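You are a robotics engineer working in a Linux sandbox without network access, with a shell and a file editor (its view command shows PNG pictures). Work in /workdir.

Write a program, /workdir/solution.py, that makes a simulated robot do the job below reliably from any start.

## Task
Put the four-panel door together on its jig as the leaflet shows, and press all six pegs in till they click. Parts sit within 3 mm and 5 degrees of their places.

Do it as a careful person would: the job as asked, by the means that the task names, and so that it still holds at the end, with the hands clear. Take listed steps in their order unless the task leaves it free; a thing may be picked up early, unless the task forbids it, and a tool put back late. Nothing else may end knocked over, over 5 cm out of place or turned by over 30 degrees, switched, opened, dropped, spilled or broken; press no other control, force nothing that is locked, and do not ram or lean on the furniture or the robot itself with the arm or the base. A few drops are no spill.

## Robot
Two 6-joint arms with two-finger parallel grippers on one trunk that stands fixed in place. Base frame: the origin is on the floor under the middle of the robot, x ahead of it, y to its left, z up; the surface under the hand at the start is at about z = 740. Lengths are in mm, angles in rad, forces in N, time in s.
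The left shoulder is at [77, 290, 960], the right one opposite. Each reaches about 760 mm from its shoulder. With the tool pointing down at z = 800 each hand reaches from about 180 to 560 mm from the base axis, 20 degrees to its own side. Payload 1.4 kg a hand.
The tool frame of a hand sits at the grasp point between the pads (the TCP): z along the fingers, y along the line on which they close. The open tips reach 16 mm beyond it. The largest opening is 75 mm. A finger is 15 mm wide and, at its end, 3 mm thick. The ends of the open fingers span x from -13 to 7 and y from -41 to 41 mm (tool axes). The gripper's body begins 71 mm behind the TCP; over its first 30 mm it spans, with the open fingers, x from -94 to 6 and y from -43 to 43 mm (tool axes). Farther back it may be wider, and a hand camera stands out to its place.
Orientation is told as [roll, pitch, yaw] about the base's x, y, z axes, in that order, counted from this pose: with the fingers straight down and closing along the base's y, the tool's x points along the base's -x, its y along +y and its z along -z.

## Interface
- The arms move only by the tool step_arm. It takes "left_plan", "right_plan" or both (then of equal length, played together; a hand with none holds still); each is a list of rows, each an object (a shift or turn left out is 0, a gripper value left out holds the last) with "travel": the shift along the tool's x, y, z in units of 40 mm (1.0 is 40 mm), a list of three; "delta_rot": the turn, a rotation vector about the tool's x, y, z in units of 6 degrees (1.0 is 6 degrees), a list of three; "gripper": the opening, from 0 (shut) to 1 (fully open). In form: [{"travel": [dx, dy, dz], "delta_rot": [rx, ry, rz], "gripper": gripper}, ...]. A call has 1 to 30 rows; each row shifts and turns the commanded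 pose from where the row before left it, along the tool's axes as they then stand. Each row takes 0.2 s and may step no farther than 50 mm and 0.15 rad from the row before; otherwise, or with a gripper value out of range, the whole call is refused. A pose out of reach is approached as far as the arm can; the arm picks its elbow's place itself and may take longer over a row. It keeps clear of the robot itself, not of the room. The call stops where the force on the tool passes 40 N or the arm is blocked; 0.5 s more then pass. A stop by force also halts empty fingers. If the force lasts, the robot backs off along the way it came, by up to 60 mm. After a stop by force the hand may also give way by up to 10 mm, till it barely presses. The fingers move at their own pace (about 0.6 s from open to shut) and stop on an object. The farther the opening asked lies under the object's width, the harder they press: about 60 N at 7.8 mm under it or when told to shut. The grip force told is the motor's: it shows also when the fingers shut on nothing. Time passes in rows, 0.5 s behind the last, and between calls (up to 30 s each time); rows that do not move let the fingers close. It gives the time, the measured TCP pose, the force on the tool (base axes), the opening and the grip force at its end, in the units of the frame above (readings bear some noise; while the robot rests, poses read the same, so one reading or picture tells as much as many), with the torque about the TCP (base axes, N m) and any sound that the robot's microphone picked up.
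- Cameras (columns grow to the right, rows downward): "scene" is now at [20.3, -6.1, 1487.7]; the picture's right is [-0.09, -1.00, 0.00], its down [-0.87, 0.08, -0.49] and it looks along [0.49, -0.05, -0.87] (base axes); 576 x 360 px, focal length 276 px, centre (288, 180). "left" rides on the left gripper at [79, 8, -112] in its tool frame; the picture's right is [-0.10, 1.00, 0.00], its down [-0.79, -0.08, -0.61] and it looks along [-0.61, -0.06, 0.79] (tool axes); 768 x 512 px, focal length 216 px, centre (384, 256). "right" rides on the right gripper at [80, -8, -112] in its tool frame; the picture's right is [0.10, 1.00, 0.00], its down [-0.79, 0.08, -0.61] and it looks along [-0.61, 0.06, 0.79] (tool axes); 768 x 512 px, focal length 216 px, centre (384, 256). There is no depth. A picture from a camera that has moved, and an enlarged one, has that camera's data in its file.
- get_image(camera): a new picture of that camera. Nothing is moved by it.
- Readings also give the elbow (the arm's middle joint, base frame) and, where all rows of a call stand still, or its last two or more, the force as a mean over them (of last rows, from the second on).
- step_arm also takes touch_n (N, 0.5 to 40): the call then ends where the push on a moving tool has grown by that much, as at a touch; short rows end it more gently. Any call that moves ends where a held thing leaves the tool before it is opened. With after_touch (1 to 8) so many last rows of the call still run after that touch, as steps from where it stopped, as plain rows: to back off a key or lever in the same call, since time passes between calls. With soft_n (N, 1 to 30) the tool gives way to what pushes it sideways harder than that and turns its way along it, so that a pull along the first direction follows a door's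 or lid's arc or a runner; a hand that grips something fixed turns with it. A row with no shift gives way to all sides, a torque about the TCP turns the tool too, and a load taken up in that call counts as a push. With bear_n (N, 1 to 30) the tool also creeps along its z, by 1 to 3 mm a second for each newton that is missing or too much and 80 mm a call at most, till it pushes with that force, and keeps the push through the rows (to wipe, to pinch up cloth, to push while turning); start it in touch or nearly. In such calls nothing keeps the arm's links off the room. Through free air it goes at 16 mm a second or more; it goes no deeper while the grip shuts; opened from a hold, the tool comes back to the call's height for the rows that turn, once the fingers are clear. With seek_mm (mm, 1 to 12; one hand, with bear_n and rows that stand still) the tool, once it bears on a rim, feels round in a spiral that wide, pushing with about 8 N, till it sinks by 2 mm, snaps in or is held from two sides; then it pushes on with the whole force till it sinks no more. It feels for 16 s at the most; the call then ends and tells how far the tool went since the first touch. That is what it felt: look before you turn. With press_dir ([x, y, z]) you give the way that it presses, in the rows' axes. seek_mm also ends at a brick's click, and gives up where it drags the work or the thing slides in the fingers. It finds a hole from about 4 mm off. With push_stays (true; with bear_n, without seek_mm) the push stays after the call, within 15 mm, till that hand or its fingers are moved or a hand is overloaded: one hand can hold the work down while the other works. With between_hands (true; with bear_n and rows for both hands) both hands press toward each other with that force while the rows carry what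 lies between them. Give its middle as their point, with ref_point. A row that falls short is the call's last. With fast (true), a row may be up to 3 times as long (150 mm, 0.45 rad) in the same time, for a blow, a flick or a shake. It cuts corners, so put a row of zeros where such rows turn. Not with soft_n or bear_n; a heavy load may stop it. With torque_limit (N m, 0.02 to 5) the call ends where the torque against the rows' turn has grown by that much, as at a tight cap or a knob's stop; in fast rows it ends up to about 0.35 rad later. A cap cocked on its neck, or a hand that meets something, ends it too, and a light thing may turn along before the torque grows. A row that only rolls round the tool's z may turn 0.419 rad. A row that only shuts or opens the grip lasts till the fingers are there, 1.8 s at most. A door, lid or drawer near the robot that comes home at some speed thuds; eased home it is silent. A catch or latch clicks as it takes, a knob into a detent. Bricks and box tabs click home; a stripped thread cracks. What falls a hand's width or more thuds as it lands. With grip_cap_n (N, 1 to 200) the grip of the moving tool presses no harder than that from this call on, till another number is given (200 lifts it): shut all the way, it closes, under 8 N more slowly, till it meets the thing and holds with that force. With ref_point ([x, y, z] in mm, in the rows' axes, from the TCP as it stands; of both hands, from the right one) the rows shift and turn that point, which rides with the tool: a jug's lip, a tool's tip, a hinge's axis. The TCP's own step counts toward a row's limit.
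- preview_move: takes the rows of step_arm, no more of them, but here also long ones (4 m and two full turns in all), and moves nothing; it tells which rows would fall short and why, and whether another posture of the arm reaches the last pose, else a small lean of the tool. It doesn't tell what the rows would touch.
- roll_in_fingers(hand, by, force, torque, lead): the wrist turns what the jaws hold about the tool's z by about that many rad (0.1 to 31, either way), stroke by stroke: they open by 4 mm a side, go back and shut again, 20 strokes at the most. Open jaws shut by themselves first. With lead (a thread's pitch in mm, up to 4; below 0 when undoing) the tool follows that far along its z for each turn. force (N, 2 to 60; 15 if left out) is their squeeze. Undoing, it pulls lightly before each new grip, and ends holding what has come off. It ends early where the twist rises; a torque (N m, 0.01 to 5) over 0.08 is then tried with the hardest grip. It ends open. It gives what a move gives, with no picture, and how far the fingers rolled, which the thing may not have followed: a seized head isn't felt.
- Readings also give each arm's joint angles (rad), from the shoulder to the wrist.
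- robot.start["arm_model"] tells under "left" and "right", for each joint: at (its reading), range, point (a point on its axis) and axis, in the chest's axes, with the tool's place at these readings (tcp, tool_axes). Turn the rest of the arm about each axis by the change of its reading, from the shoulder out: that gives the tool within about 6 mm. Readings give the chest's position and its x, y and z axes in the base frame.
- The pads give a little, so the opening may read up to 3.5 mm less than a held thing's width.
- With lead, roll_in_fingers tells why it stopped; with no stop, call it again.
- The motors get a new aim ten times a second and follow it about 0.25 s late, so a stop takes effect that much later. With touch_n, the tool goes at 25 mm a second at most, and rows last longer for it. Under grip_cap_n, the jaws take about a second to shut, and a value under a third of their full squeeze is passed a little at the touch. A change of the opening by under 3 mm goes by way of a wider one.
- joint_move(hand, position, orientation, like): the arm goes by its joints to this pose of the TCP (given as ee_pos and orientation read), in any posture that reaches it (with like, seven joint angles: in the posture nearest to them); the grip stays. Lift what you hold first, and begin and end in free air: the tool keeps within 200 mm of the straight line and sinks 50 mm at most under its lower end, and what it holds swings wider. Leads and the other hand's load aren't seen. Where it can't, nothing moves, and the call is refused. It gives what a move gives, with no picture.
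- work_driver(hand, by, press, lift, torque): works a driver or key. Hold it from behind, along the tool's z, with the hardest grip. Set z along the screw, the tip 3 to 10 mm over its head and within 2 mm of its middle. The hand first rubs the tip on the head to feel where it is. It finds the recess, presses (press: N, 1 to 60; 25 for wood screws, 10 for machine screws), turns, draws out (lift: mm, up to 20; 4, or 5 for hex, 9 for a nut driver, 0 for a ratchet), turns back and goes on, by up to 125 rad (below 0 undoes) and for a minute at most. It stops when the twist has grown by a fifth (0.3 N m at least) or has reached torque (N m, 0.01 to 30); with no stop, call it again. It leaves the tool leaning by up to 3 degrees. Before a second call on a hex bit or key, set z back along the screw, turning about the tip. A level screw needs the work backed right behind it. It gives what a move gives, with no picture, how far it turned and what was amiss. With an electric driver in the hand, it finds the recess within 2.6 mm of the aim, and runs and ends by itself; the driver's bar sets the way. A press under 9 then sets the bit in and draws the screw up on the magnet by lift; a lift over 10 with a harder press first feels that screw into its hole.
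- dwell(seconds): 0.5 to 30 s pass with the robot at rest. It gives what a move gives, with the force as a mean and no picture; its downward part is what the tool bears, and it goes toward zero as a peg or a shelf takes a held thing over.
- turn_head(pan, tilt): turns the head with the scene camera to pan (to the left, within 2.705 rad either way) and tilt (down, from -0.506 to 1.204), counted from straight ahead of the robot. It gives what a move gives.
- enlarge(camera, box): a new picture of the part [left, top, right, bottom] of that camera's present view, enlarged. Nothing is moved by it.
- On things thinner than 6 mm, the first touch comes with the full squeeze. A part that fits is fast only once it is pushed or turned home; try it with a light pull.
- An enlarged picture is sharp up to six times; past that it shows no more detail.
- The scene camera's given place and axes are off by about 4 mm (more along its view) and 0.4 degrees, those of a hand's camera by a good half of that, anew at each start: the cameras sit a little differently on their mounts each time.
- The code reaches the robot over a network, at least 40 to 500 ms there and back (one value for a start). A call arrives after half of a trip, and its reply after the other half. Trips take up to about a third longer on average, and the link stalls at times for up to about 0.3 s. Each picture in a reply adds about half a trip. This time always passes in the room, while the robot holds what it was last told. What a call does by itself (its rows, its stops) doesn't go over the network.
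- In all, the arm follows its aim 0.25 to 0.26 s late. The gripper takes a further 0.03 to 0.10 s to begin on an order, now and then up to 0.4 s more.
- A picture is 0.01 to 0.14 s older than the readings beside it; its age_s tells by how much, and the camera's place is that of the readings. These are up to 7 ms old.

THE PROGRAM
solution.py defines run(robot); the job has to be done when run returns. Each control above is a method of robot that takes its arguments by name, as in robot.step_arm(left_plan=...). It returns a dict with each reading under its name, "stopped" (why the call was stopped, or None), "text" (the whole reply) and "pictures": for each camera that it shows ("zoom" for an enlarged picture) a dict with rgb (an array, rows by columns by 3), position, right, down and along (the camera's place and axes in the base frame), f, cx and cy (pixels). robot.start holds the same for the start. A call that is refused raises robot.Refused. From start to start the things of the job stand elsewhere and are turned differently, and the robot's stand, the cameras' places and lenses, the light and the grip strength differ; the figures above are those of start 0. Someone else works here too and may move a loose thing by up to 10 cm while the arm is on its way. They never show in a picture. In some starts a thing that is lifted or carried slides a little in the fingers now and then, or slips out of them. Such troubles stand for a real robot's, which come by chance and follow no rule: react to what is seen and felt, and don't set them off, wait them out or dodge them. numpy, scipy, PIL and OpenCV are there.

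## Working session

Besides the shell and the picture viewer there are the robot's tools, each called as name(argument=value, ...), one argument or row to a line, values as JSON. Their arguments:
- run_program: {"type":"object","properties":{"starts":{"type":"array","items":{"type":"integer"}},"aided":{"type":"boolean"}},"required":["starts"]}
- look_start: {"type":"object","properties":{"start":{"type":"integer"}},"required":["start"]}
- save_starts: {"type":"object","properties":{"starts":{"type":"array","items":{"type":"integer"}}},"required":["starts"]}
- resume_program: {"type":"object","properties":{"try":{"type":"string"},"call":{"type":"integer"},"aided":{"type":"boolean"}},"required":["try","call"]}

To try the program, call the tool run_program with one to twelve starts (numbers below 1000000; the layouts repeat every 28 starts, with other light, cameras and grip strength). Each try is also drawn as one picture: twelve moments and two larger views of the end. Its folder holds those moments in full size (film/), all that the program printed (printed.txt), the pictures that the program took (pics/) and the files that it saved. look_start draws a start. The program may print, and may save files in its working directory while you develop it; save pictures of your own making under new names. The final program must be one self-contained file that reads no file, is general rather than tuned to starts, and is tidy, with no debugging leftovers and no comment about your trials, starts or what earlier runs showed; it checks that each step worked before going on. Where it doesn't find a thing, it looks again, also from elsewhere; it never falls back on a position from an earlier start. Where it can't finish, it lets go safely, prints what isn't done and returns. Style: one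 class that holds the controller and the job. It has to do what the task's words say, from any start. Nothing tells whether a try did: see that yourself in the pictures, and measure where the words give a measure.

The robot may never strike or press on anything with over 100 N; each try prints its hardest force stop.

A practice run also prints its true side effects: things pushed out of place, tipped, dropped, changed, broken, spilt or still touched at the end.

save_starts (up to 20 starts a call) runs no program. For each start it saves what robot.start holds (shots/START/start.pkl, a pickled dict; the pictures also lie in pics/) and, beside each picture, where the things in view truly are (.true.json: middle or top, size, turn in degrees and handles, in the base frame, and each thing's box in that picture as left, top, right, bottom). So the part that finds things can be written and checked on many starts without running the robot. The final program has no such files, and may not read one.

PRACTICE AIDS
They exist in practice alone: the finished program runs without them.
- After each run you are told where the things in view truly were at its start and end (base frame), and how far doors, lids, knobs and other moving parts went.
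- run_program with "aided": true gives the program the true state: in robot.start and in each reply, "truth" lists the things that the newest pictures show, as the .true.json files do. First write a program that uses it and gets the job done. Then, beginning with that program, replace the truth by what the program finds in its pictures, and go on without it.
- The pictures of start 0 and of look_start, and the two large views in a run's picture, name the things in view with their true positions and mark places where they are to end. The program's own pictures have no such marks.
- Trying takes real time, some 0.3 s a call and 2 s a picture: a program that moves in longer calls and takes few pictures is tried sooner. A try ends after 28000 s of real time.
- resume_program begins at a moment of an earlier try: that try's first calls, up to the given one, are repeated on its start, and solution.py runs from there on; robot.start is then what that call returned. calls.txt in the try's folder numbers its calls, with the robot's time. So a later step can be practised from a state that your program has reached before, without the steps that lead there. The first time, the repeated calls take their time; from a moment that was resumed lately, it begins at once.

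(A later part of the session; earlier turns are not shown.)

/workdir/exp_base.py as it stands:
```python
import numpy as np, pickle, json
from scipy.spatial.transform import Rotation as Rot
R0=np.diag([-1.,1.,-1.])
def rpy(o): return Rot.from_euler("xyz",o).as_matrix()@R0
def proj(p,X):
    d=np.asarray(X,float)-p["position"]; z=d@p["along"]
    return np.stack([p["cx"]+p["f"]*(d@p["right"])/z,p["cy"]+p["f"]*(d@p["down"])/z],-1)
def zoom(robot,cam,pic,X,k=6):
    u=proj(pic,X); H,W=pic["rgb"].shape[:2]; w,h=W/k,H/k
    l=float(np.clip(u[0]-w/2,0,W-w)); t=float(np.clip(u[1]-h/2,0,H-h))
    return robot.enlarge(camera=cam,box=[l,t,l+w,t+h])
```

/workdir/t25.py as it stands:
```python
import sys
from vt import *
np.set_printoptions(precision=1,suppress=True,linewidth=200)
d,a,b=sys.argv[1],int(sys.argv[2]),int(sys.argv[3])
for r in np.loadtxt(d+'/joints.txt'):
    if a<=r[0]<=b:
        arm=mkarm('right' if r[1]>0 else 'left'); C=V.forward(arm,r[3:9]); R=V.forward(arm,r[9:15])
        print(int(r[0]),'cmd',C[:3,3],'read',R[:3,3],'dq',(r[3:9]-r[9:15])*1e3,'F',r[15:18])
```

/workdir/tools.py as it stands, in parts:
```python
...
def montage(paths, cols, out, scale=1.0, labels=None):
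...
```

View /workdir/runs/036_start125/film.png

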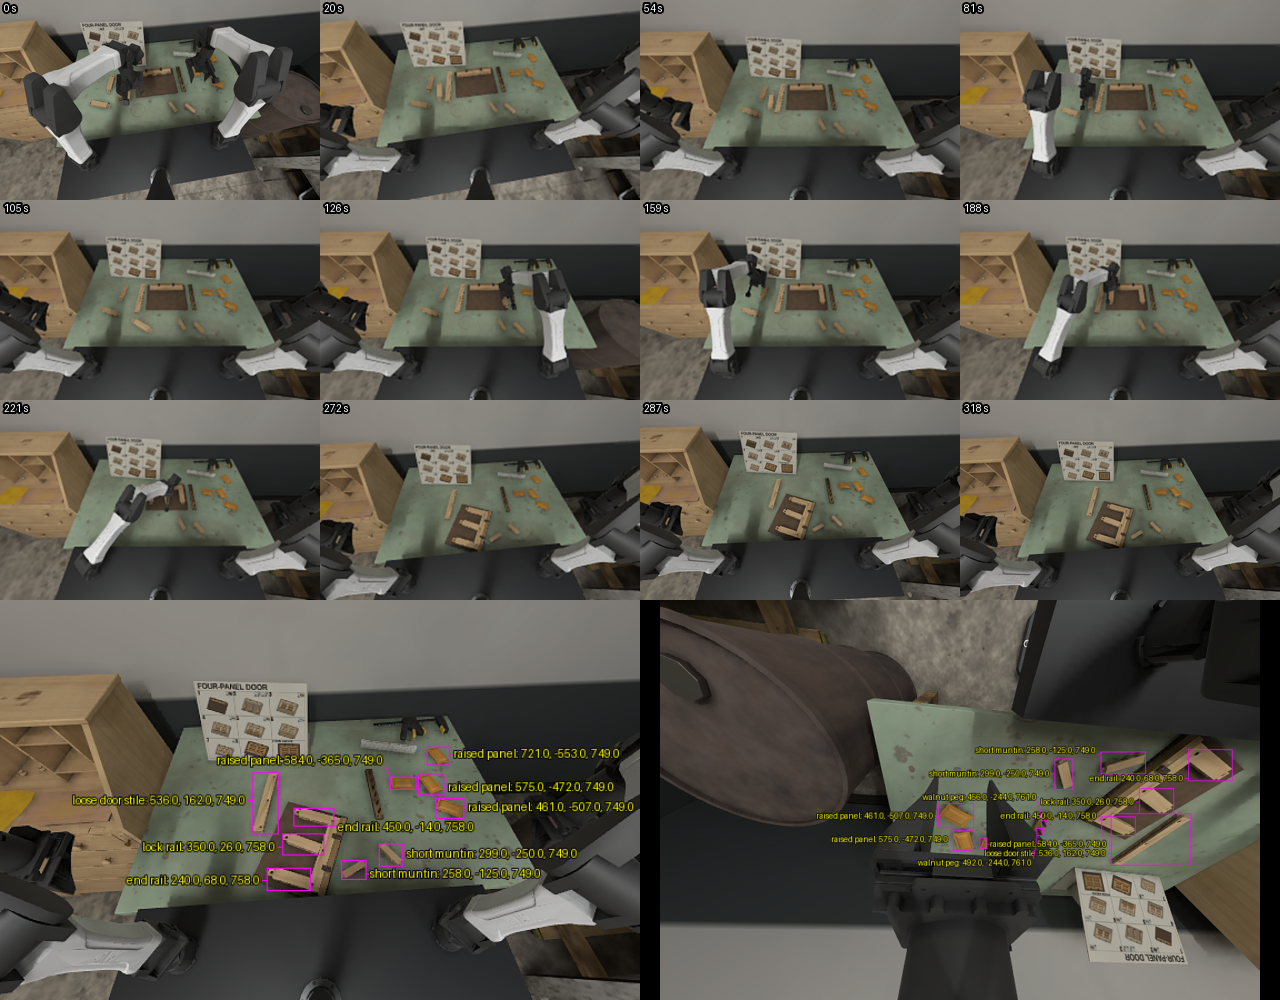

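```bash
cd /workdir && ls runs/036_start133/m*.jpg runs/036_start135/m*.jpg | tr '\n' ' ' | sed 's/runs.036_start//g'; python3 - <<'E'
import glob,cv2
from tools import *
ims=[]
for s,n in ((133,56),(135,120),(135,314),(135,400),(120,80),(129,144),(129,166),(132,318)):
    f=min(glob.glob(f'runs/036_start{s}/m*.jpg'),key=lambda f:abs(int(f[-8:-4])-n)); im=cv2.imread(f)
    ims.append(im[40:280,120:560]); print(f[-20:])
montage(ims,3,'/tmp/m.png')
E
sed -n '/^\[4[0-9]\]/,/^\[80\]/p' runs/036_start133/log.txt | cut -c1-150 | grep -v "found [pm]" | head -32
```

```text
133/m0018.jpg 133/m0057.jpg 133/m0132.jpg 133/m0140.jpg 133/m0148.jpg 133/m0156.jpg 133/m0164.jpg 133/m0172.jpg 135/m0018.jpg 135/m0121.jpg 135/m0161.jpg 135/m0255.jpg 135/m0271.jpg 135/m0287.jpg 135/m0303.jpg 135/m0315.jpg 135/m0331.jpg 135/m0347.jpg 135/m0363.jpg 135/m0379.jpg 135/m0401.jpg 135/m0414.jpg 135/m0427.jpg 135/m0440.jpg 135/m0453.jpg 6_start133/m0057.jpg
6_start135/m0121.jpg
6_start135/m0315.jpg
6_start135/m0401.jpg
6_start120/m0081.jpg
6_start129/m0145.jpg
6_start129/m0167.jpg
6_start132/m0319.jpg
[43] look left ok [-0.2  0.1  0.2] [ 0.   0.1 -0. ] ji:245/309 ra:103/106 ra:72/78 st:70/105 ra:116/119
[45] look left ok [-1.8  0.6 -3. ] [0.3 0.3 0.1] ji:325/364 ra*:17/79 ra:132/142 st:126/130
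[46] STOPPED stopped in row 1 (left hand): the held thing left the tool; the commanded pose is now the measured one
[46] SETBACK the rail slipped out of the left hand
[57] found ra(-6.7 266.2 0.0 | 0.0 0.0 175.1) 0.96 326 326
[57] found st(-47.2 203.0 0.0 | 0.0 0.0 90.1) 0.94 122 176
[57] found ra(-1.8 422.8 0.0 | 0.0 0.0 29.3) 0.94 285 295
[57] found ra(-50.0 654.8 0.0 | 0.0 0.0 0.0) 0.68 47 225
[57] found ra(119.4 655.3 0.0 | 0.0 0.0 0.2) 0.68 34 155
[57] found ra(-134.5 654.6 0.0 | 0.0 0.0 0.2) 0.67 66 235
[57] found ra(-269.3 654.3 0.0 | 0.0 0.0 0.3) 0.67 51 165
[57] found ra(52.8 239.6 0.0 | 0.0 0.0 118.1) 0.66 23 150
[57] found ra(-186.3 204.0 0.0 | 0.0 0.0 178.6) 0.65 18 83
[59] look left ok [0.7 0.1 1.4] [-0.1 -0.  -0.1] ji:424/458 ra:155/156 st:114/124 ra:107/113
[61] look left ok [0.6 0.6 0.1] [ 0.1 -0.1  0.1] ji:348/409 ra:142/148 st:98/115 ra:100/108
[62] grooves [0.98, 0.1]
[62] route ('rail', -55.7, 112.0) 2.420713901784971 left [560.  154.7] [ 8.  -0.  20.8] [-0.4  0.  -0.9] False
[64] look left ok [ 0.1 -0.2  0.5] [-0.   0.1 -0.1] ji:397/440 ra:155/156 st:95/103 ra:138/150
[66] look left ok [-0.2 -0.   0.1] [0. 0. 0.] ji:367/422 ra:147/150 st:81/91 ra:131/139
[69] look left ok [0.2 0.1 0.1] [ 0.  -0.1  0.1] ji:329/391 ra:104/108 st:65/72 ra:127/133
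[71] look left ok [ 0.3 -0.2  1.7] [-0.2 -0.2  0.2] ji:321/350 pe:0/10 ra*:76/83 st:127/128
[73] look left ok [ 0.  -0.1  1.7] [-0.1 -0.2  0.1] ji:326/364 ra*:80/84 st:124/124
[76] look left ok [ 0.4 -1.2  0.9] [-0.2  0.  -0.4] ji:264/275 ra:63/69 pe:18/43 pe:42/45 pe:17/37 ra*:86/103 st:137/139
[76] rail ra(-55.9 88.5 27.3 | -3.1 -0.3 -2.0) 0.7 3
[80] look left ok [ 1.4  1.6 -1.9] [ 0.1  0.  -0.1] ji:350/374 ra:69/76 pe:20/45 pe:44/45 pe:18/45 ra:21/110 st:139/139
```

View /tmp/m.png

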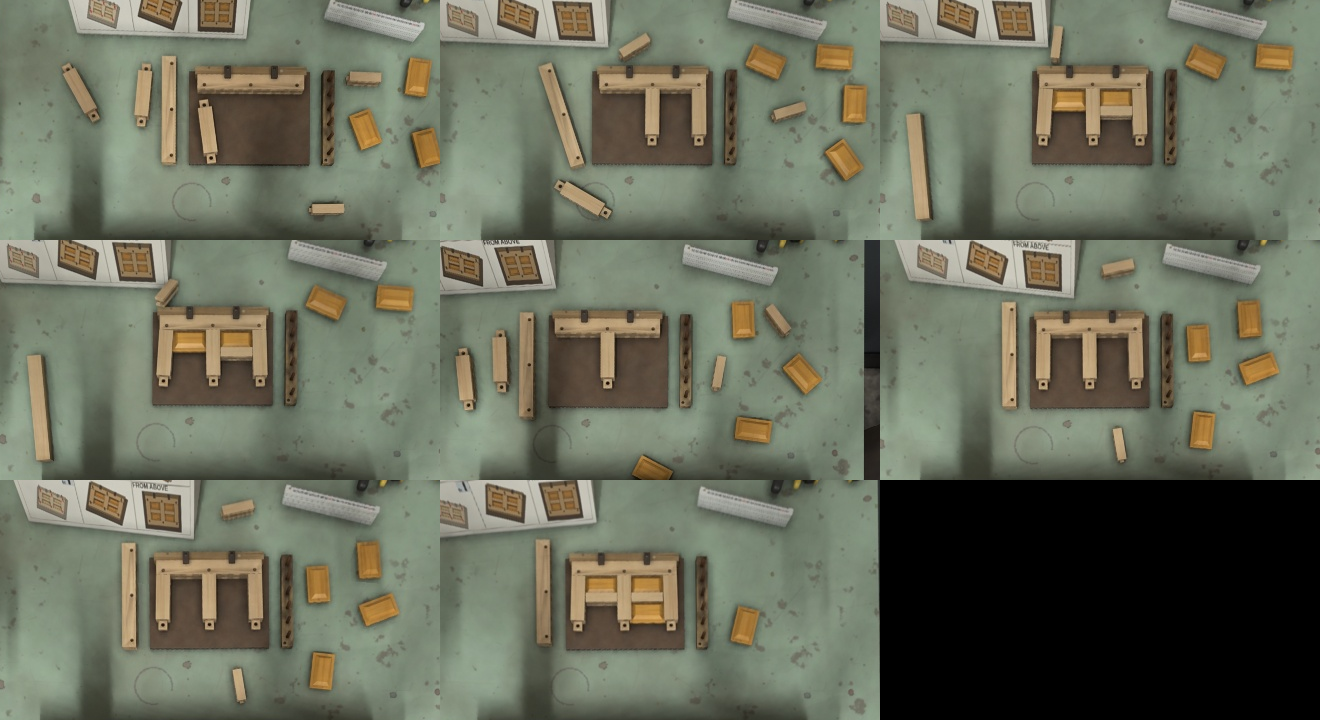

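```bash
cd /workdir && sed -n '/^\[15[0-9]\]/,/^\[170\]/p' runs/036_start132/log.txt | cut -c1-130 | grep -v found | head -14; python3 t25.py runs/036_start132 154 167; echo; grep -E "peg at|pressed|NO CLICK|STOPPED|SOUND|peg drawn|=====" runs/036_start138/log.txt | sed -n '/^\[4[0-9][0-9]\]/p' | cut -c1-130 | head -40
```

```text
[150] look right ok [ 0.2 -0.3 -0.2] [-0.   0.1 -0. ] ji:73/121 ra:43/46 pe:38/43 pe:42/43 pe:31/43 mu:50/55 pa:35/64 ra:15/19 pa:
[152] look right ok [-0.7  0.2 -1.7] [-0.1  0.   0.2] ji:137/153 ra:78/89 ra:31/49 st:72/95 pa:51/71 pa*:74/83
[154] look right ok [-0.4 -0.2 -0.1] [-0.1 -0.   0. ] ji:128/144 ra:78/86 ra:28/40 st:51/90 pa:49/72 pa*:52/83
[154] play [-132.3    4.1    8. ] [-131.3  114.4    8. ] 0.03178349061781205
[157] SETBACK the right arm was held up
[161] look right ok [-1.2 -0.9  0.3] [ 0.2 -0.1 -0.1] ji:34/41 ra:91/99 pe:43/45 pe:43/43 pe:39/43 pe:25/33 pe:16/17 pe:28/28 mu:8
[165] look right ok [-0.6  0.3 -0. ] [0.  0.1 0.1] ji:34/40 ra:89/106 pe:44/45 pe:43/44 pe:43/43 pe:35/43 pe:24/33 pe:30/43 mu:95/
[166] SETBACK the right arm was held up
[177] route ('panel', -22.7, 56) 2.384030428819895 left [286.3  57.6] [ 0.   0.  20.7] [ 0.   0.3 -1. ] False
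[179] look left ok [ 0.5  0.7 -1.8] [ 0.1 -0.1  0.4] ji:118/122 ra:72/96 pe:43/45 pe:43/45 pe:41/45 ra:82/92 pa:35/63 ra:73/102 pa
[181] look left ok [-0.1  0.  -0.7] [ 0.2 -0.1  0.3] ji:69/76 ra:53/57 pe:34/43 pe:28/43 ra:62/72 pa:19/41 ra:80/103 pa:73/106 mu:
[184] look left ok [-0.6 -0.4  0.5] [-0.1 -0.  -0. ] ji:39/51 ra:49/61 pe:41/43 pe:27/43 pe:25/43 ra:50/59 pa:10/26 ra:81/107 pa:5
[186] look left ok [0.5 0.5 0.3] [ 0.2  0.2 -0.2] ji:266/280 ra:36/49 ra:38/79 ra:43/94 pa:63/66 ra:8/13 pa*:64/80 mu:41/46
[188] look left ok [1.1 0.2 0.2] [-0.1 -0.3 -0. ] ji:249/267 ra:24/26 ra:26/64 ra:74/98 pa:57/57 pa*:53/80 mu:9/10
155 cmd [396.6 112.  768. ] read [391.8 114.3 770.5] dq [-11.7   5.7   3.7 -15.2  -8.1  -8.5] F [-0.1 -0.1 -0.2]
157 cmd [450.  106.9 765.6] read [405.3 111.9 772. ] dq [ -36.6   26.8  -22.5 -101.9   83.4  -19.4] F [-9.1 -3.9  3.4]
158 cmd [391.1 114.3 776.4] read [403.8 112.4 771.3] dq [ 17.8 -26.6  29.4   6.9  -2.2  17.3] F [-3.6 -1.1  5.4]
160 cmd [ 340.1 -208.8  778.9] read [ 369.8 -204.6  762.3] dq [ 11.1 -63.6 -15.4 195.  -44.3 -35.6] F [-0.2  0.5 -0.2]
162 cmd [ 344.2 -200.9  755. ] read [ 374.4 -204.4  756.1] dq [  9.9 -24.1  12.2 105.2 -91.5  -8.1] F [-6.5  3.  19.3]
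163 cmd [ 344.2 -200.9  755. ] read [ 380.3 -200.9  757.5] dq [  8.9 -26.9  24.  114.9 -92.2  -8.3] F [-3.4  2.4 17.5]
164 cmd [ 379.6 -203.3  791.4] read [ 402.9 -204.5  768.5] dq [ 14.4 -85.9 -25.7 204.8 -45.9 -17.5] F [ 0.8  1.6 -1.8]
166 cmd [ 190.7 -525.  1006.3] read [ 174.6 -517.7  955.4] dq [ 106.4  105.9 -292.4  241.6  114.2   59.5] F [ 1.8 -0.4  0.3]
167 cmd [ 174.6 -517.7  955.4] read [ 174.7 -517.8  955.4] dq [-1.2 -1.5  1.3 -0.7 -1.7 -1.1] F [ 0.  -0.3 -1. ]

[403] peg drawn 24.8454117120541 [ 0.2 -0.3 -1.6]
[413] peg at 0 0 [ 3.3  2.  -1.4] [-1.5  0.   7. ] st(-128.5 0.8 8.0 | 0.0 0.0 -0.1)
[419] peg at -1 0 [  2.1   1.  -12.9] [-2.2 -1.3  1.7] st(-128.5 0.8 8.0 | 0.0 0.0 -0.1)
[420] pressed 8 [1.4 0.5 8.4]
[421] pressed 12 [ 1.2  0.1 11.4]
[422] STOPPED stopped in row 2 (right hand): the arm was blocked; the commanded pose is now the measured one
[422] pressed 16 [-0.7 -0.2  2.4]
[423] STOPPED stopped in row 5 (right hand): the arm was blocked; the commanded pose is now the measured one
[423] pressed 20 [-1.9 -0.4  5.3]
[424] STOPPED stopped in row 5 (right hand): the arm was blocked (hand on something outside); the commanded pose is now the measur
[424] pressed 24 [-2.7 -1.   4.4]
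[427] NO CLICK
[436] SOUND heard: snap | stops so far: 3 snap
[438] SOUND heard: pop | stops so far: 3 pop
[438] peg drawn 17.789098307232507 [ 0.7  0.  -0.9]
[447] SOUND heard: snap | stops so far: 3 snap
[448] peg at 0 0 [ -1.2  -1.  -14. ] [-4.1 -1.6  8.3] st(-128.5 0.8 8.0 | 0.0 0.0 -0.1)
[451] ===== ('peg', 9.3, -112.0)
[460] peg drawn 20.811688592054225 [ 2.   0.8 -0.7]
[469] SOUND heard: snap | stops so far: 3 snap
[470] peg at 0 0 [ -0.7  -0.3 -13.3] [ 0.7 -0.4  4.7] st(-128.5 0.8 8.0 | 0.0 0.0 -0.1)
[473] ===== ('peg', -120.7, 112.0)
[486] peg drawn 20.668911638784948 [ 1.6  1.1 -1.5]
[495] SOUND heard: snap | stops so far: 3 snap
[496] peg at 0 0 [ -1.5  -1.8 -13.6] [ 0.6  0.5 -0.3] st(-128.0 1.0 8.0 | 0.0 0.0 0.2)
[499] ===== ('peg', -120.7, 0)
```

```bash
cd /workdir; wc -l src/*.py exp/dev.py; cat src/00_head.py src/10_init.py
```

```text
   234 src/00_head.py
    35 src/10_init.py
   254 src/20_vision.py
    38 src/30_kin.py
   155 src/40_motion.py
   121 src/50_look.py
   186 src/55_survey.py
    90 src/60_plan.py
   317 src/70_handle.py
   191 src/75_fetch.py
   106 src/80_pegs.py
    91 src/85_job.py
    88 exp/dev.py
  1906 total
"""Assemble the four-panel door on its jig and peg it.

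Every part is found by fitting its edges to the pictures. The hand cameras are
located against the jig and the parts in the same way, so all moves are made in
one frame that does not depend on the arms' own readings.
"""
import itertools
from types import SimpleNamespace

import cv2
import numpy as np
from scipy.linalg import block_diag
from scipy.ndimage import gaussian_filter, map_coordinates
from scipy.spatial.transform import Rotation

HANDS = ("left", "right")
TABLE_Z = 740.0
BOARD, THICK = 8.0, 17.8
DOOR_TOP = BOARD + THICK
PEG_LENGTH, PEG_RADIUS, PEG_ROUND = 34.0, 4.0, 2.6
RAIL_PITCH = 112.0
HOLE_INSET, HOLE_DEPTH = 9.3, 14.0
RACK_PITCH = 36.0
RAIL_END, TENON_SIDE, TONGUE_SIDE = 76.7, 10.9, 44.2
# The parts in the leaflet's order, with the places of their middles on the jig.
STAGES = [[(kind, x, y) for y in ys] for kind, x, ys in (
    ("rail", -55.7, (0, RAIL_PITCH, -RAIL_PITCH)), ("panel", -22.7, (56, -56)), ("muntin", -55.7, (56, -56)),
    ("panel", -88.7, (56, -56)), ("stile", -127.7, (0,)))]
SLOTS = sum(STAGES, [])
# From where to where along the jig each kind of part is slid while it is held.
SLIDES = {"rail": (-100, -56), "stile": (-160, -147), "panel": (-171, -112), "muntin": (-150, -92)}
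HOLES = [("peg", x, y) for x in (HOLE_INSET, -111.4 - HOLE_INSET) for y in (RAIL_PITCH, 0, -RAIL_PITCH)]

# The arms: shoulder offset, upper arm, forearm and its kink, wrist link, TCP from the wrist centre.
SHOULDER, UPPER_ARM, FOREARM, KINK, WRIST_LINK = 20.0, 264.0, 252.2, 0.2402, 74.0
TOOL = np.array([44.0, 0, 166.4])
# The robot's stand (front, side, top), and balls round the hand (middle and radius) that keep clear of it.
STAND = np.array([135, 417, 893])
BALLS = np.array([(-43, 26, -123, 78), (-43, -26, -123, 78), (66, 0, -165, 42), (-35, 0, -43, 80)])
DOWN = np.diag([-1.0, 1, -1, 1])
# The joints: how far they trail a command backward and forward, their least step, their play.
LAG = np.array([[-4, -18, -6, -8, -8, -7], [4, 10, 6, 8, 8, 7]]) * 1e-3
LEAST_TURN = np.array([1.5, 3, 4, 3.5, 2.5, 2.5]) * 1e-3
BACKLASH = .002
STIFFNESS = np.array([80, 80, 80, 10, 10, 10]) * 1e3
JOINT_OFFSET = np.array([.012, .02, .02, .05, .04, .04])
CRUISE_Z = 840.0
SPARE_OPENING = 15
LEVER = np.array([1, 1, 1, 150, 150, 150])

# The cells in which the table is mapped, at half the height of the parts.
CELL = 2.5
TABLE_MAP = np.stack(np.broadcast_arrays(np.arange(100, 900, CELL)[:, None], np.arange(-820, 820, CELL), TABLE_Z + 9), -1)

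# How far a thing's pose is doubted, in its own axes. A rail on the jig swings about its tenon.
RESTING = np.diag([2, 2, 0, 0, 0, .02])
TOUCHED = np.diag([4, 4, 0, 0, 0, .08])
SWINGS = np.diag([1.5, .5, 0, 0, 0, .025])
SWINGS[1, 5] = -62 * SWINGS[5, 5]
STANDS = np.diag([1.5, 1.5, 0, 0, 0, 0])
PINCHED = np.diag([.4, .6, 1.5, .01, .02, 0])
HELD = np.diag([2, 1.5, 1, .01, .02, .02])

# Materials: log(R/G), log(B/G) and log(G), in light that shows the gripper neutral.
TABLE, MAT, WOOD, ORANGE, FENCE, RACK, PEG, METAL, HOLE, GRIPPER = range(10)
COLOUR = np.array([[-.09, -.15, 0], [.18, -.19, -.75], [.18, -.30, 0], [.33, -.78, -.15],
                   [.19, -.36, -.25], [.17, -.33, -.65], [.40, -.28, -.95], [.08, -.04, -1.0],
                   [.20, -.35, -.8], [0, 0, -1.05]])
SPREAD = np.array([[.05, .06], [.05, .06], [.06, .10], [.08, .18], [.06, .10], [.08, .13],
                   [.13, .13], [.10, .10], [.20, .25], [.05, .06]])


class Setback(Exception):
    """A step didn't work out and has to be planned anew."""


def pose(xyz=(0, 0, 0), turn=(0, 0, 0)):
    """A 4x4 pose from a position and a rotation vector."""
    T = np.eye(4)
    T[:3, :3] = Rotation.from_rotvec(np.array(turn, float)).as_matrix()
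    T[:3, 3] = xyz
    return T


def flat(x, y, z=0.0, yaw=0.0):
    return pose((x, y, z), (0, 0, yaw))


def flats(x, y, z, yaw):
    """Many level poses at once."""
    x, y, z, yaw = np.broadcast_arrays(x, y, z, yaw)
    c, s, o = np.cos(yaw), np.sin(yaw), np.zeros(x.shape)
    return np.stack([c, -s, o, x, s, c, o, y, o, o, o + 1, z, o, o, o, o + 1], -1).reshape(*x.shape, 4, 4)


def inv(T):
    return np.linalg.inv(T)


def apply(T, points):
    return np.asarray(points, float) @ T[:3, :3].T + T[:3, 3]


def yaw_of(T):
    return np.arctan2(T[1, 0] - T[0, 1], T[0, 0] + T[1, 1])


def wrap(angle):
    return (angle + np.pi) % (2 * np.pi) - np.pi


def unit(v):
    return v / (np.linalg.norm(v, axis=-1, keepdims=True) + 1e-12)


def twist(A, B):
    """Shift and rotation vector that lead from pose A to pose B, in base axes."""
    return np.r_[B[:3, 3] - A[:3, 3], Rotation.from_matrix(B[:3, :3] @ A[:3, :3].T).as_rotvec()]


def moved(T, change):
    """Pose T shifted and turned about its own origin, in base axes."""
    out = pose(T[:3, 3] + change[:3], change[3:] if len(change) > 3 else (0, 0, 0))
    out[:3, :3] = out[:3, :3] @ T[:3, :3]
    return out


def thing(kind, T, doubt=None, rides=False):
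    return SimpleNamespace(kind=kind, pose=T, doubt=doubt, rides=rides, found=0, shown=0,
                           groove=None, placed=None)


def grasp_pose(x, y, yaw, tilt, clear=3.5):
    """The TCP over (x, y), the fingers leaning by tilt toward yaw, their tips clear of z = 0."""
    z = clear + 16 * np.cos(tilt) + max(6.5 * np.sin(tilt), -5 * np.sin(tilt))
    return flat(x, y, z, yaw) @ pose(turn=(0, -tilt, 0)) @ DOWN


def peg_grasp(tilt):
    """The TCP that holds an upright peg near its top, the fingers leaning toward its x."""
    T = pose(turn=(0, -tilt, 0)) @ DOWN
    return moved(T, (0, 0, PEG_LENGTH - 4) - apply(T, (.5, 0, 8)))


def grasps(width, force, heading, offsets, ends=()):
    """The ways to grip a part across its width, and what each costs. Held by one of its ends, it serves as a rake."""
    table = [(d, heading + turn, tilt) for d in offsets for turn in (0, np.pi) for tilt in np.arange(-.4, .85, .1)]
    table += [(d, heading + turn, .8) for d in ends for turn in (0, np.pi)]
    return SimpleNamespace(
        width=width, force=force, cost=np.array([abs(d - offsets[0]) / 30 + (tilt - .3) ** 2 * 4 for d, _, tilt in table]),
        handy=[k for k, (d, _, tilt) in enumerate(table) if d in (offsets[0], offsets[-1]) and round(tilt * 10) % 2],
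        rakes=np.array([d < -100 for d, _, _ in table]),
        poses=np.array([grasp_pose(d * np.cos(yaw), d * np.sin(yaw), yaw, tilt) for d, yaw, tilt in table]))


def block(material, lower, z0, z1, upper=None):
    """A solid between two rectangles (x0, x1, y0, y1) at heights z0 and z1."""
    corners = [(r[i], r[j], z) for r, z in ((lower, z0), (upper or lower, z1))
               for i, j in ((0, 2), (1, 2), (1, 3), (0, 3))]
    return material, np.array(corners, float)


def centred(a, b):
    return -a / 2, a / 2, -b / 2, b / 2


def shape(blocks, holes=()):
    """Face planes and edge samples of a thing made of blocks, with round holes on top."""
    faces = ((0, 3, 2, 1), (4, 5, 6, 7), (0, 1, 5, 4), (1, 2, 6, 5), (2, 3, 7, 6), (3, 0, 4, 7))
    planes, edges = [], []
    for _, c in blocks:
        normals = [unit(np.cross(c[f[2]] - c[f[0]], c[f[3]] - c[f[1]])) for f in faces]
        planes.append([np.r_[n, -n @ c[list(f)].mean(0)] for n, f in zip(normals, faces)])
        for (f, n), (g, m) in itertools.combinations(zip(faces, normals), 2):
            ends = sorted(set(f) & set(g))
            if len(ends) == 2:
                a, b = c[ends]
                length = np.linalg.norm(b - a)
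                count = int(length / min(1.5 + length / 60, 5))
                edges += [np.r_[a + (b - a) * (k + .5) / count, unit(b - a), n, m] for k in range(count)]
    ring = np.linspace(0, 2 * np.pi, 14, endpoint=False)
    rims = [(x + r * np.cos(a), y + r * np.sin(a), z, -np.sin(a), np.cos(a), 0)
            for x, y, z, r in holes for a in ring]
    corners = np.vstack([c for _, c in blocks])
    return SimpleNamespace(planes=np.array(planes), materials=np.array([m for m, _ in blocks]),
                           edges=np.array(edges), rims=np.array(rims).reshape(-1, 6),
                           corners=corners, radius=np.linalg.norm(corners, axis=1).max())


def stile_holes(x, z):
    return [(x, k * RAIL_PITCH, z, 4.05) for k in (-1, 0, 1)]


# Parts lie with x pointing the way they are slid in; a one-sided rail has its groove at +y.
# The jig's origin is on the table, under the middle of the fixed stile's grooved face.
SHAPES = {
    "jig": shape([block(MAT, (-174, 54.5, -150, 150), 0, BOARD),
                  block(WOOD, (0, 34.1, -129, 129), BOARD, DOOR_TOP),
                  block(FENCE, (34.1, 52.5, -134.7, 134.7), BOARD, DOOR_TOP + .3),
                  block(METAL, (23.8, 51, 48.5, 63.5), DOOR_TOP + .3, 31.8),
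                  block(METAL, (23.8, 51, -63.5, -48.5), DOOR_TOP + .3, 31.8)],
                 stile_holes(HOLE_INSET, DOOR_TOP)),
    "rack": shape([block(RACK, centred(227.6, 27.7), 0, 15.2)]),
    "stile": shape([block(WOOD, centred(34.1, 258), 0, THICK)], stile_holes(17 - HOLE_INSET, THICK)),
    "rail": shape([block(WOOD, centred(109.2, 33.7), 0, THICK), block(WOOD, centred(153.4, 21.8), 6.6, 11.3)],
                  [(x, 0, 11.3, 4.4) for x in (-65, 65)]),
    "muntin": shape([block(WOOD, centred(21.7, 77), 0, THICK), block(WOOD, centred(9.3, 88.2), 6.6, 11.3)]),
    "panel": shape([block(ORANGE, centred(54.7, 88.5), 6.8, 11.2),
                    block(ORANGE, centred(41, 75), 11.2, THICK, centred(27, 60)),
                    block(ORANGE, centred(27, 60), 0, 6.8, centred(41, 75))]),
    "peg": shape([block(PEG, centred(4.4, 4.4), 1, PEG_LENGTH - 1)]),
    "room for a peg": shape([block(PEG, centred(24, 24), 0, PEG_LENGTH)]),
    "finger": shape([block(GRIPPER, (-32, 8, -1, 9), -10, 18, (-6, 8, -1, 4)),
                     block(GRIPPER, (-70, 13, 2, 27), -62, -10, (-32, 8, -1, 9)),
                     block(GRIPPER, (-70, 13, 2, 27), -100, -62)]),
    "palm": shape([block(GRIPPER, (-94, 8, -48, 48), -220, -60)]),
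}

GRASPS = {"rail": grasps(33.7, 35, 0, (-8, 10, -25, 28, -45)),
          "stile": grasps(34.1, 60, np.pi / 2, (0, -30, -56, 30, 56), (-110,)),
          "panel": grasps(54.7, 20, np.pi / 2, (0, -12, 12, -24, -34)),
          "muntin": grasps(21.7, 20, np.pi / 2, (0, -14, 14, -30))}

# The tries to put a mortise onto a tenon: how far beside it to aim, and how far to feel across it.
TAPS = ((0, 0), (0, 0), (0, 4), (0, 0), (.9, 0), (-.9, 0), (0, 6), (0, 0), (1.7, 0), (-1.7, 0), (0, 8), (0, 0))

PEG_TILTS = np.arange(.1, .9, .05)
FRICTION_ANGLE = .65

# Points of a finger (y from its pad) and of the hand's body, in tool axes.
FINGER = np.array([(6.5, 3.5, 13), (-5, 3.5, 13), (6.5, 0, 13), (-5, 0, 13), (6.5, 5, 0), (-18, 5, 0), (-18, 0, 0),
                   (-11.5, 2, 6.5), (-26, 3, -10), (6.5, 10, -20), (-35, 10, -20)])
BODY = np.array([(x, side * y, z) for side in (-1, 0, 1)
                 for x, y, z in ((98, 28, -97), (113, 28, -117), (60, 28, -85), (-94, 43, -71), (6, 43, -71))])
class DoorAssembly:
    """Controller and job."""

    def __init__(self, robot):
        self.robot = robot
        self.things = []
        self.clicks = self.surveys = 0
        self.arms = {}
        for name in HANDS:
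            model = robot.start["arm_model"][name]
            self.arms[name] = SimpleNamespace(
                name=name, side=1 if name == "right" else -1, limits=np.delete(model["range"], 2, 0),
                base=np.r_[model["point"][0][:2], 0] + robot.start["chest position"], read=None,
                lag=LAG.copy(), way=np.zeros(6, int), slack=np.zeros(6),
                looks=[], travelled=0.0, held=None, grasp=None, origin=None, heading=0.0, parked=False)
        self.note(robot.start)
        self.gains = {name: self.colour_cast(p["rgb"]) for name, p in robot.start["pictures"].items()}
        for arm in self.arms.values():
            arm.command = arm.read.copy()
            arm.mount = inv(arm.read) @ self.camera_pose(robot.start["pictures"][arm.name])

    def note(self, reply):
        """Take over the readings of a reply."""
        for name, arm in self.arms.items():
            read = pose(reply[name + "_ee_pos"])
            read[:3, :3] = Rotation.from_euler("xyz", reply[name + "_orientation"]).as_matrix() @ DOWN[:3, :3]
            q = self.joints(arm, read)[0]
            if arm.read is not None:
                arm.travelled += np.linalg.norm(twist(arm.read, read) * LEVER)
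                arm.slack = np.clip(arm.slack + (q - arm.q) / BACKLASH, -1, 1)
            arm.read, arm.q = read, q
            arm.width = reply[name + "_gripper_width"]
            arm.force = np.array(reply[name + "_wrist_force"])
        self.clicks += any(sound in reply["text"].partition("heard:")[2] for sound in ("snap", "click"))
        return reply
```

```bash
cd /workdir; cat src/40_motion.py
```

```text
    def error_basis(self, arm, read, travelled):
        """How the offsets of the tool, the joints and the base show at the TCP."""
        q = self.joints(arm, read)[0]
        J, R = self.jacobian(arm, q), read[:3, :3]
        basis = np.c_[block_diag(1.5 * R, .01 * R), JOINT_OFFSET * J, .015 * J[:, 1:4] * np.sin(np.cumsum(q[1:4])),
                      .002 * J * np.clip(arm.slack + (q - arm.q) / BACKLASH, -1, 1), np.diag([8, 8, 1.5, .003, .006, .006])]
        return SimpleNamespace(q=q, basis=basis, local=.003 * J, travelled=travelled)

    def hand_error(self, arm, read):
        """Mean and covariance of the twist from a read pose to the true one, learnt from the looks."""
        looks = arm.looks[-30:]
        ahead = np.linalg.norm(twist(arm.read, read) * LEVER)
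        points = looks + [self.error_basis(arm, read, arm.travelled + ahead)]
        basis, local = np.vstack([p.basis for p in points]), np.vstack([p.local for p in points])
        q, way = np.array([p.q for p in points]), np.array([p.travelled for p in points])
        alike = np.exp(-((q[:, None] - q) ** 2).sum(-1) / (2 * .5 ** 2))
        recent = np.exp(-abs(way[:, None] - way) / 200)
        K = basis @ basis.T + local @ local.T * np.kron(alike, np.ones((6, 6)))
        K += np.kron(recent + .003 * np.eye(len(points)), np.diag([1, 1, .7, .004, .004, .004]) ** 2)
        if not looks:
            return np.zeros(6), K
        gain = np.linalg.solve(K[:-6, :-6], K[:-6, -6:]).T
        return gain @ np.concatenate([p.error for p in looks]), K[-6:, -6:] - gain @ K[:-6, -6:]

    def tool(self, arm):
        """Where the TCP truly is."""
        return moved(arm.read, self.hand_error(arm, arm.read)[0])

    def aim(self, arm, goal):
        """The pose to be read when the TCP is truly at the goal."""
        read = goal
        for _ in range(3):
            read = moved(goal, -self.hand_error(arm, read)[0])
        return read

    # ---------------------------------------------------------------- moving

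    def play(self, arm, poses, grip=None, **options):
        """Send commanded poses, a row each. Returns the reply of the last call."""
        rows, last = [], arm.command
        for T in poses:
            start, change = last, twist(last, T)
            count = int(max(np.linalg.norm(change[:3]) / 48, np.linalg.norm(change[3:]) / .145)) + 1
            for k in range(1, count + 1):
                step, last = inv(last) @ moved(start, change * k / count), moved(start, change * k / count)
                rows.append({"travel": (step[:3, 3] / 40).tolist(),
                             "delta_rot": (Rotation.from_matrix(step[:3, :3]).as_rotvec(degrees=True) / 6).tolist()})
        if grip is not None:
            rows[0]["gripper"] = float(np.clip(grip / 75, 0, 1))
        for k in range(0, len(rows), 30):
            reply = self.note(self.robot.step_arm(**{arm.name + "_plan": rows[k:k + 30]}, **options))
            if reply["stopped"]:
                arm.command = arm.read.copy()
                if arm.held and "left the tool" in reply["stopped"]:
                    self.lose(arm)
                return reply
        arm.command = last
        return reply

    def lose(self, arm):
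        """Give up a thing that is no longer between the fingers, so that it is searched for anew."""
        kind, self.things, arm.held = arm.held.kind, [t for t in self.things if t is not arm.held], None
        raise Setback("the %s slipped out of the %s hand" % (kind, arm.name))

    @staticmethod
    def burden(q):
        """How much the joints' lag is scaled in a posture: the shoulder's grows as the arm reaches out."""
        return np.array([1, max(np.sin(np.cumsum(q[1:4]) - (0, KINK, 0)) @ (.88, .5, .13), .5), 1, 1, 1, 1])

    def follow(self, arm, path, free=True, **options):
        """Lead the joints along a path, ahead of their friction. In free air their lag is learnt."""
        rest, poses, joint = arm.q, [], np.arange(6)
        for q in path:
            turns = abs(q - rest) > LEAST_TURN
            arm.way, rest = np.where(turns, q > rest, arm.way), np.where(turns, q, rest)
            poses.append(self.forward(arm, q + arm.lag[arm.way, joint] * self.burden(q)))
        far, arm.parked = abs(rest - arm.q) > .01, False
        reply = self.play(arm, poses, **options)
        miss = np.linalg.norm(twist(arm.read, self.forward(arm, path[-1])) * LEVER)
        if reply["stopped"] or miss > 45:
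            arm.command = arm.read.copy()
            raise Setback("the %s arm was held up" % arm.name)
        if free and miss < 20:
            arm.lag[arm.way, joint] += .4 * far * (path[-1] - arm.q) / self.burden(arm.q)
            arm.lag = np.clip(arm.lag, LAG - .018, LAG + .018)
        return reply

    def line(self, arm, start, end, stride):
        """Joint angles along the straight line between two read poses, easing in at the end."""
        change = twist(start, end)
        length = np.linalg.norm(change * LEVER * (1, 1, 1, 2, 2, 2))
        shares = np.linspace(0, 1, int(length / stride) + 2)[1:]
        if length * shares[0] > 8:
            shares = np.insert(shares, -1, 1 - 3 / length)
        return [self.joints(arm, moved(start, change * share))[0] for share in shares]

    def glide(self, arm, *goals, stride=20, **options):
        """Move in straight lines through true poses."""
        stops = [arm.read] + [self.aim(arm, goal) for goal in goals]
        return self.follow(arm, [q for a, b in zip(stops, stops[1:]) for q in self.line(arm, a, b, stride)], **options)

    def settle(self, arm, goal, within=1.0, tries=4):
        """Nudge the TCP till it rests at a true pose. Returns how far off it stays."""
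        target = self.aim(arm, goal)
        for _ in range(tries):
            if not within < np.linalg.norm(twist(arm.read, target) * LEVER) < 10:
                break
            self.play(arm, [moved(arm.command, twist(arm.read, target))])
        return np.linalg.norm(twist(arm.read, target) * LEVER)

    def bearing(self, arm, goal, force, point):
        """The pose to aim for so that the springy joints, held back at the goal, bear on a point with this force."""
        J = self.jacobian(arm, arm.q)
        return moved(goal, J @ (J.T @ np.r_[force, np.cross(point - goal[:3, 3], force)] / STIFFNESS))

    def press(self, arm, force):
        """Bear straight down with this force, by the joints' own springiness."""
        q = arm.q - force * self.jacobian(arm, arm.q)[2] / STIFFNESS
        self.play(arm, [self.forward(arm, q + .7 * arm.lag[(q > arm.q).astype(int), np.arange(6)])] * 2)

    def cruising(self, arm, T):
        """The pose lifted till the hand and what it holds pass over everything on the table."""
        hangs = T[2, 3] - apply(T @ arm.grasp, SHAPES[arm.held.kind].corners)[:, 2].min() if arm.held else 0
        return self.raised(arm, T, CRUISE_Z + max(hangs - 25, 0))

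    def raised(self, arm, T, z):
        """The pose lifted to a height, drawn toward the arm's base where it would be out of reach."""
        T = moved(T, [0, 0, max(z - T[2, 3], 0)])
        inward = unit((arm.base - T[:3, 3]) * (1, 1, 0))
        options = [moved(T, inward * d) for d in range(0, 90, 6)]
        return max(options, key=lambda option: min(self.joints(arm, option)[1], .06))

    def above(self, arm, goal, height):
        """A true pose within reach, so much higher than the goal."""
        read = self.aim(arm, goal)
        return moved(goal, self.raised(arm, read, read[2, 3] + height)[:3, 3] - read[:3, 3])

    def travel(self, arm, goal, grip=None):
        """Go to a true pose over everything that lies on the table."""
        target = self.aim(arm, goal)
        up, over = self.cruising(arm, arm.read), self.cruising(arm, target)
        a, b = self.joints(arm, up)[0], self.joints(arm, over)[0]
        count = int(max(abs(b - a) / (.07, .08, .1, .1, .1, .13))) + 1
        swing = [self.forward(arm, a + (b - a) * k / count) for k in range(1, count + 1)]
        path = (self.line(arm, arm.read, up, 25) + [self.joints(arm, self.cruising(arm, T))[0] for T in swing]
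                + self.line(arm, over, target, 20))
        return self.follow(arm, path, grip=grip)

    def set_grip(self, arm, width, **options):
        return self.play(arm, [arm.command], grip=width, **options)

    def park(self, arm):
        self.travel(arm, pose((190, -arm.side * 520, 1000)) @ DOWN)
        arm.parked = True
```

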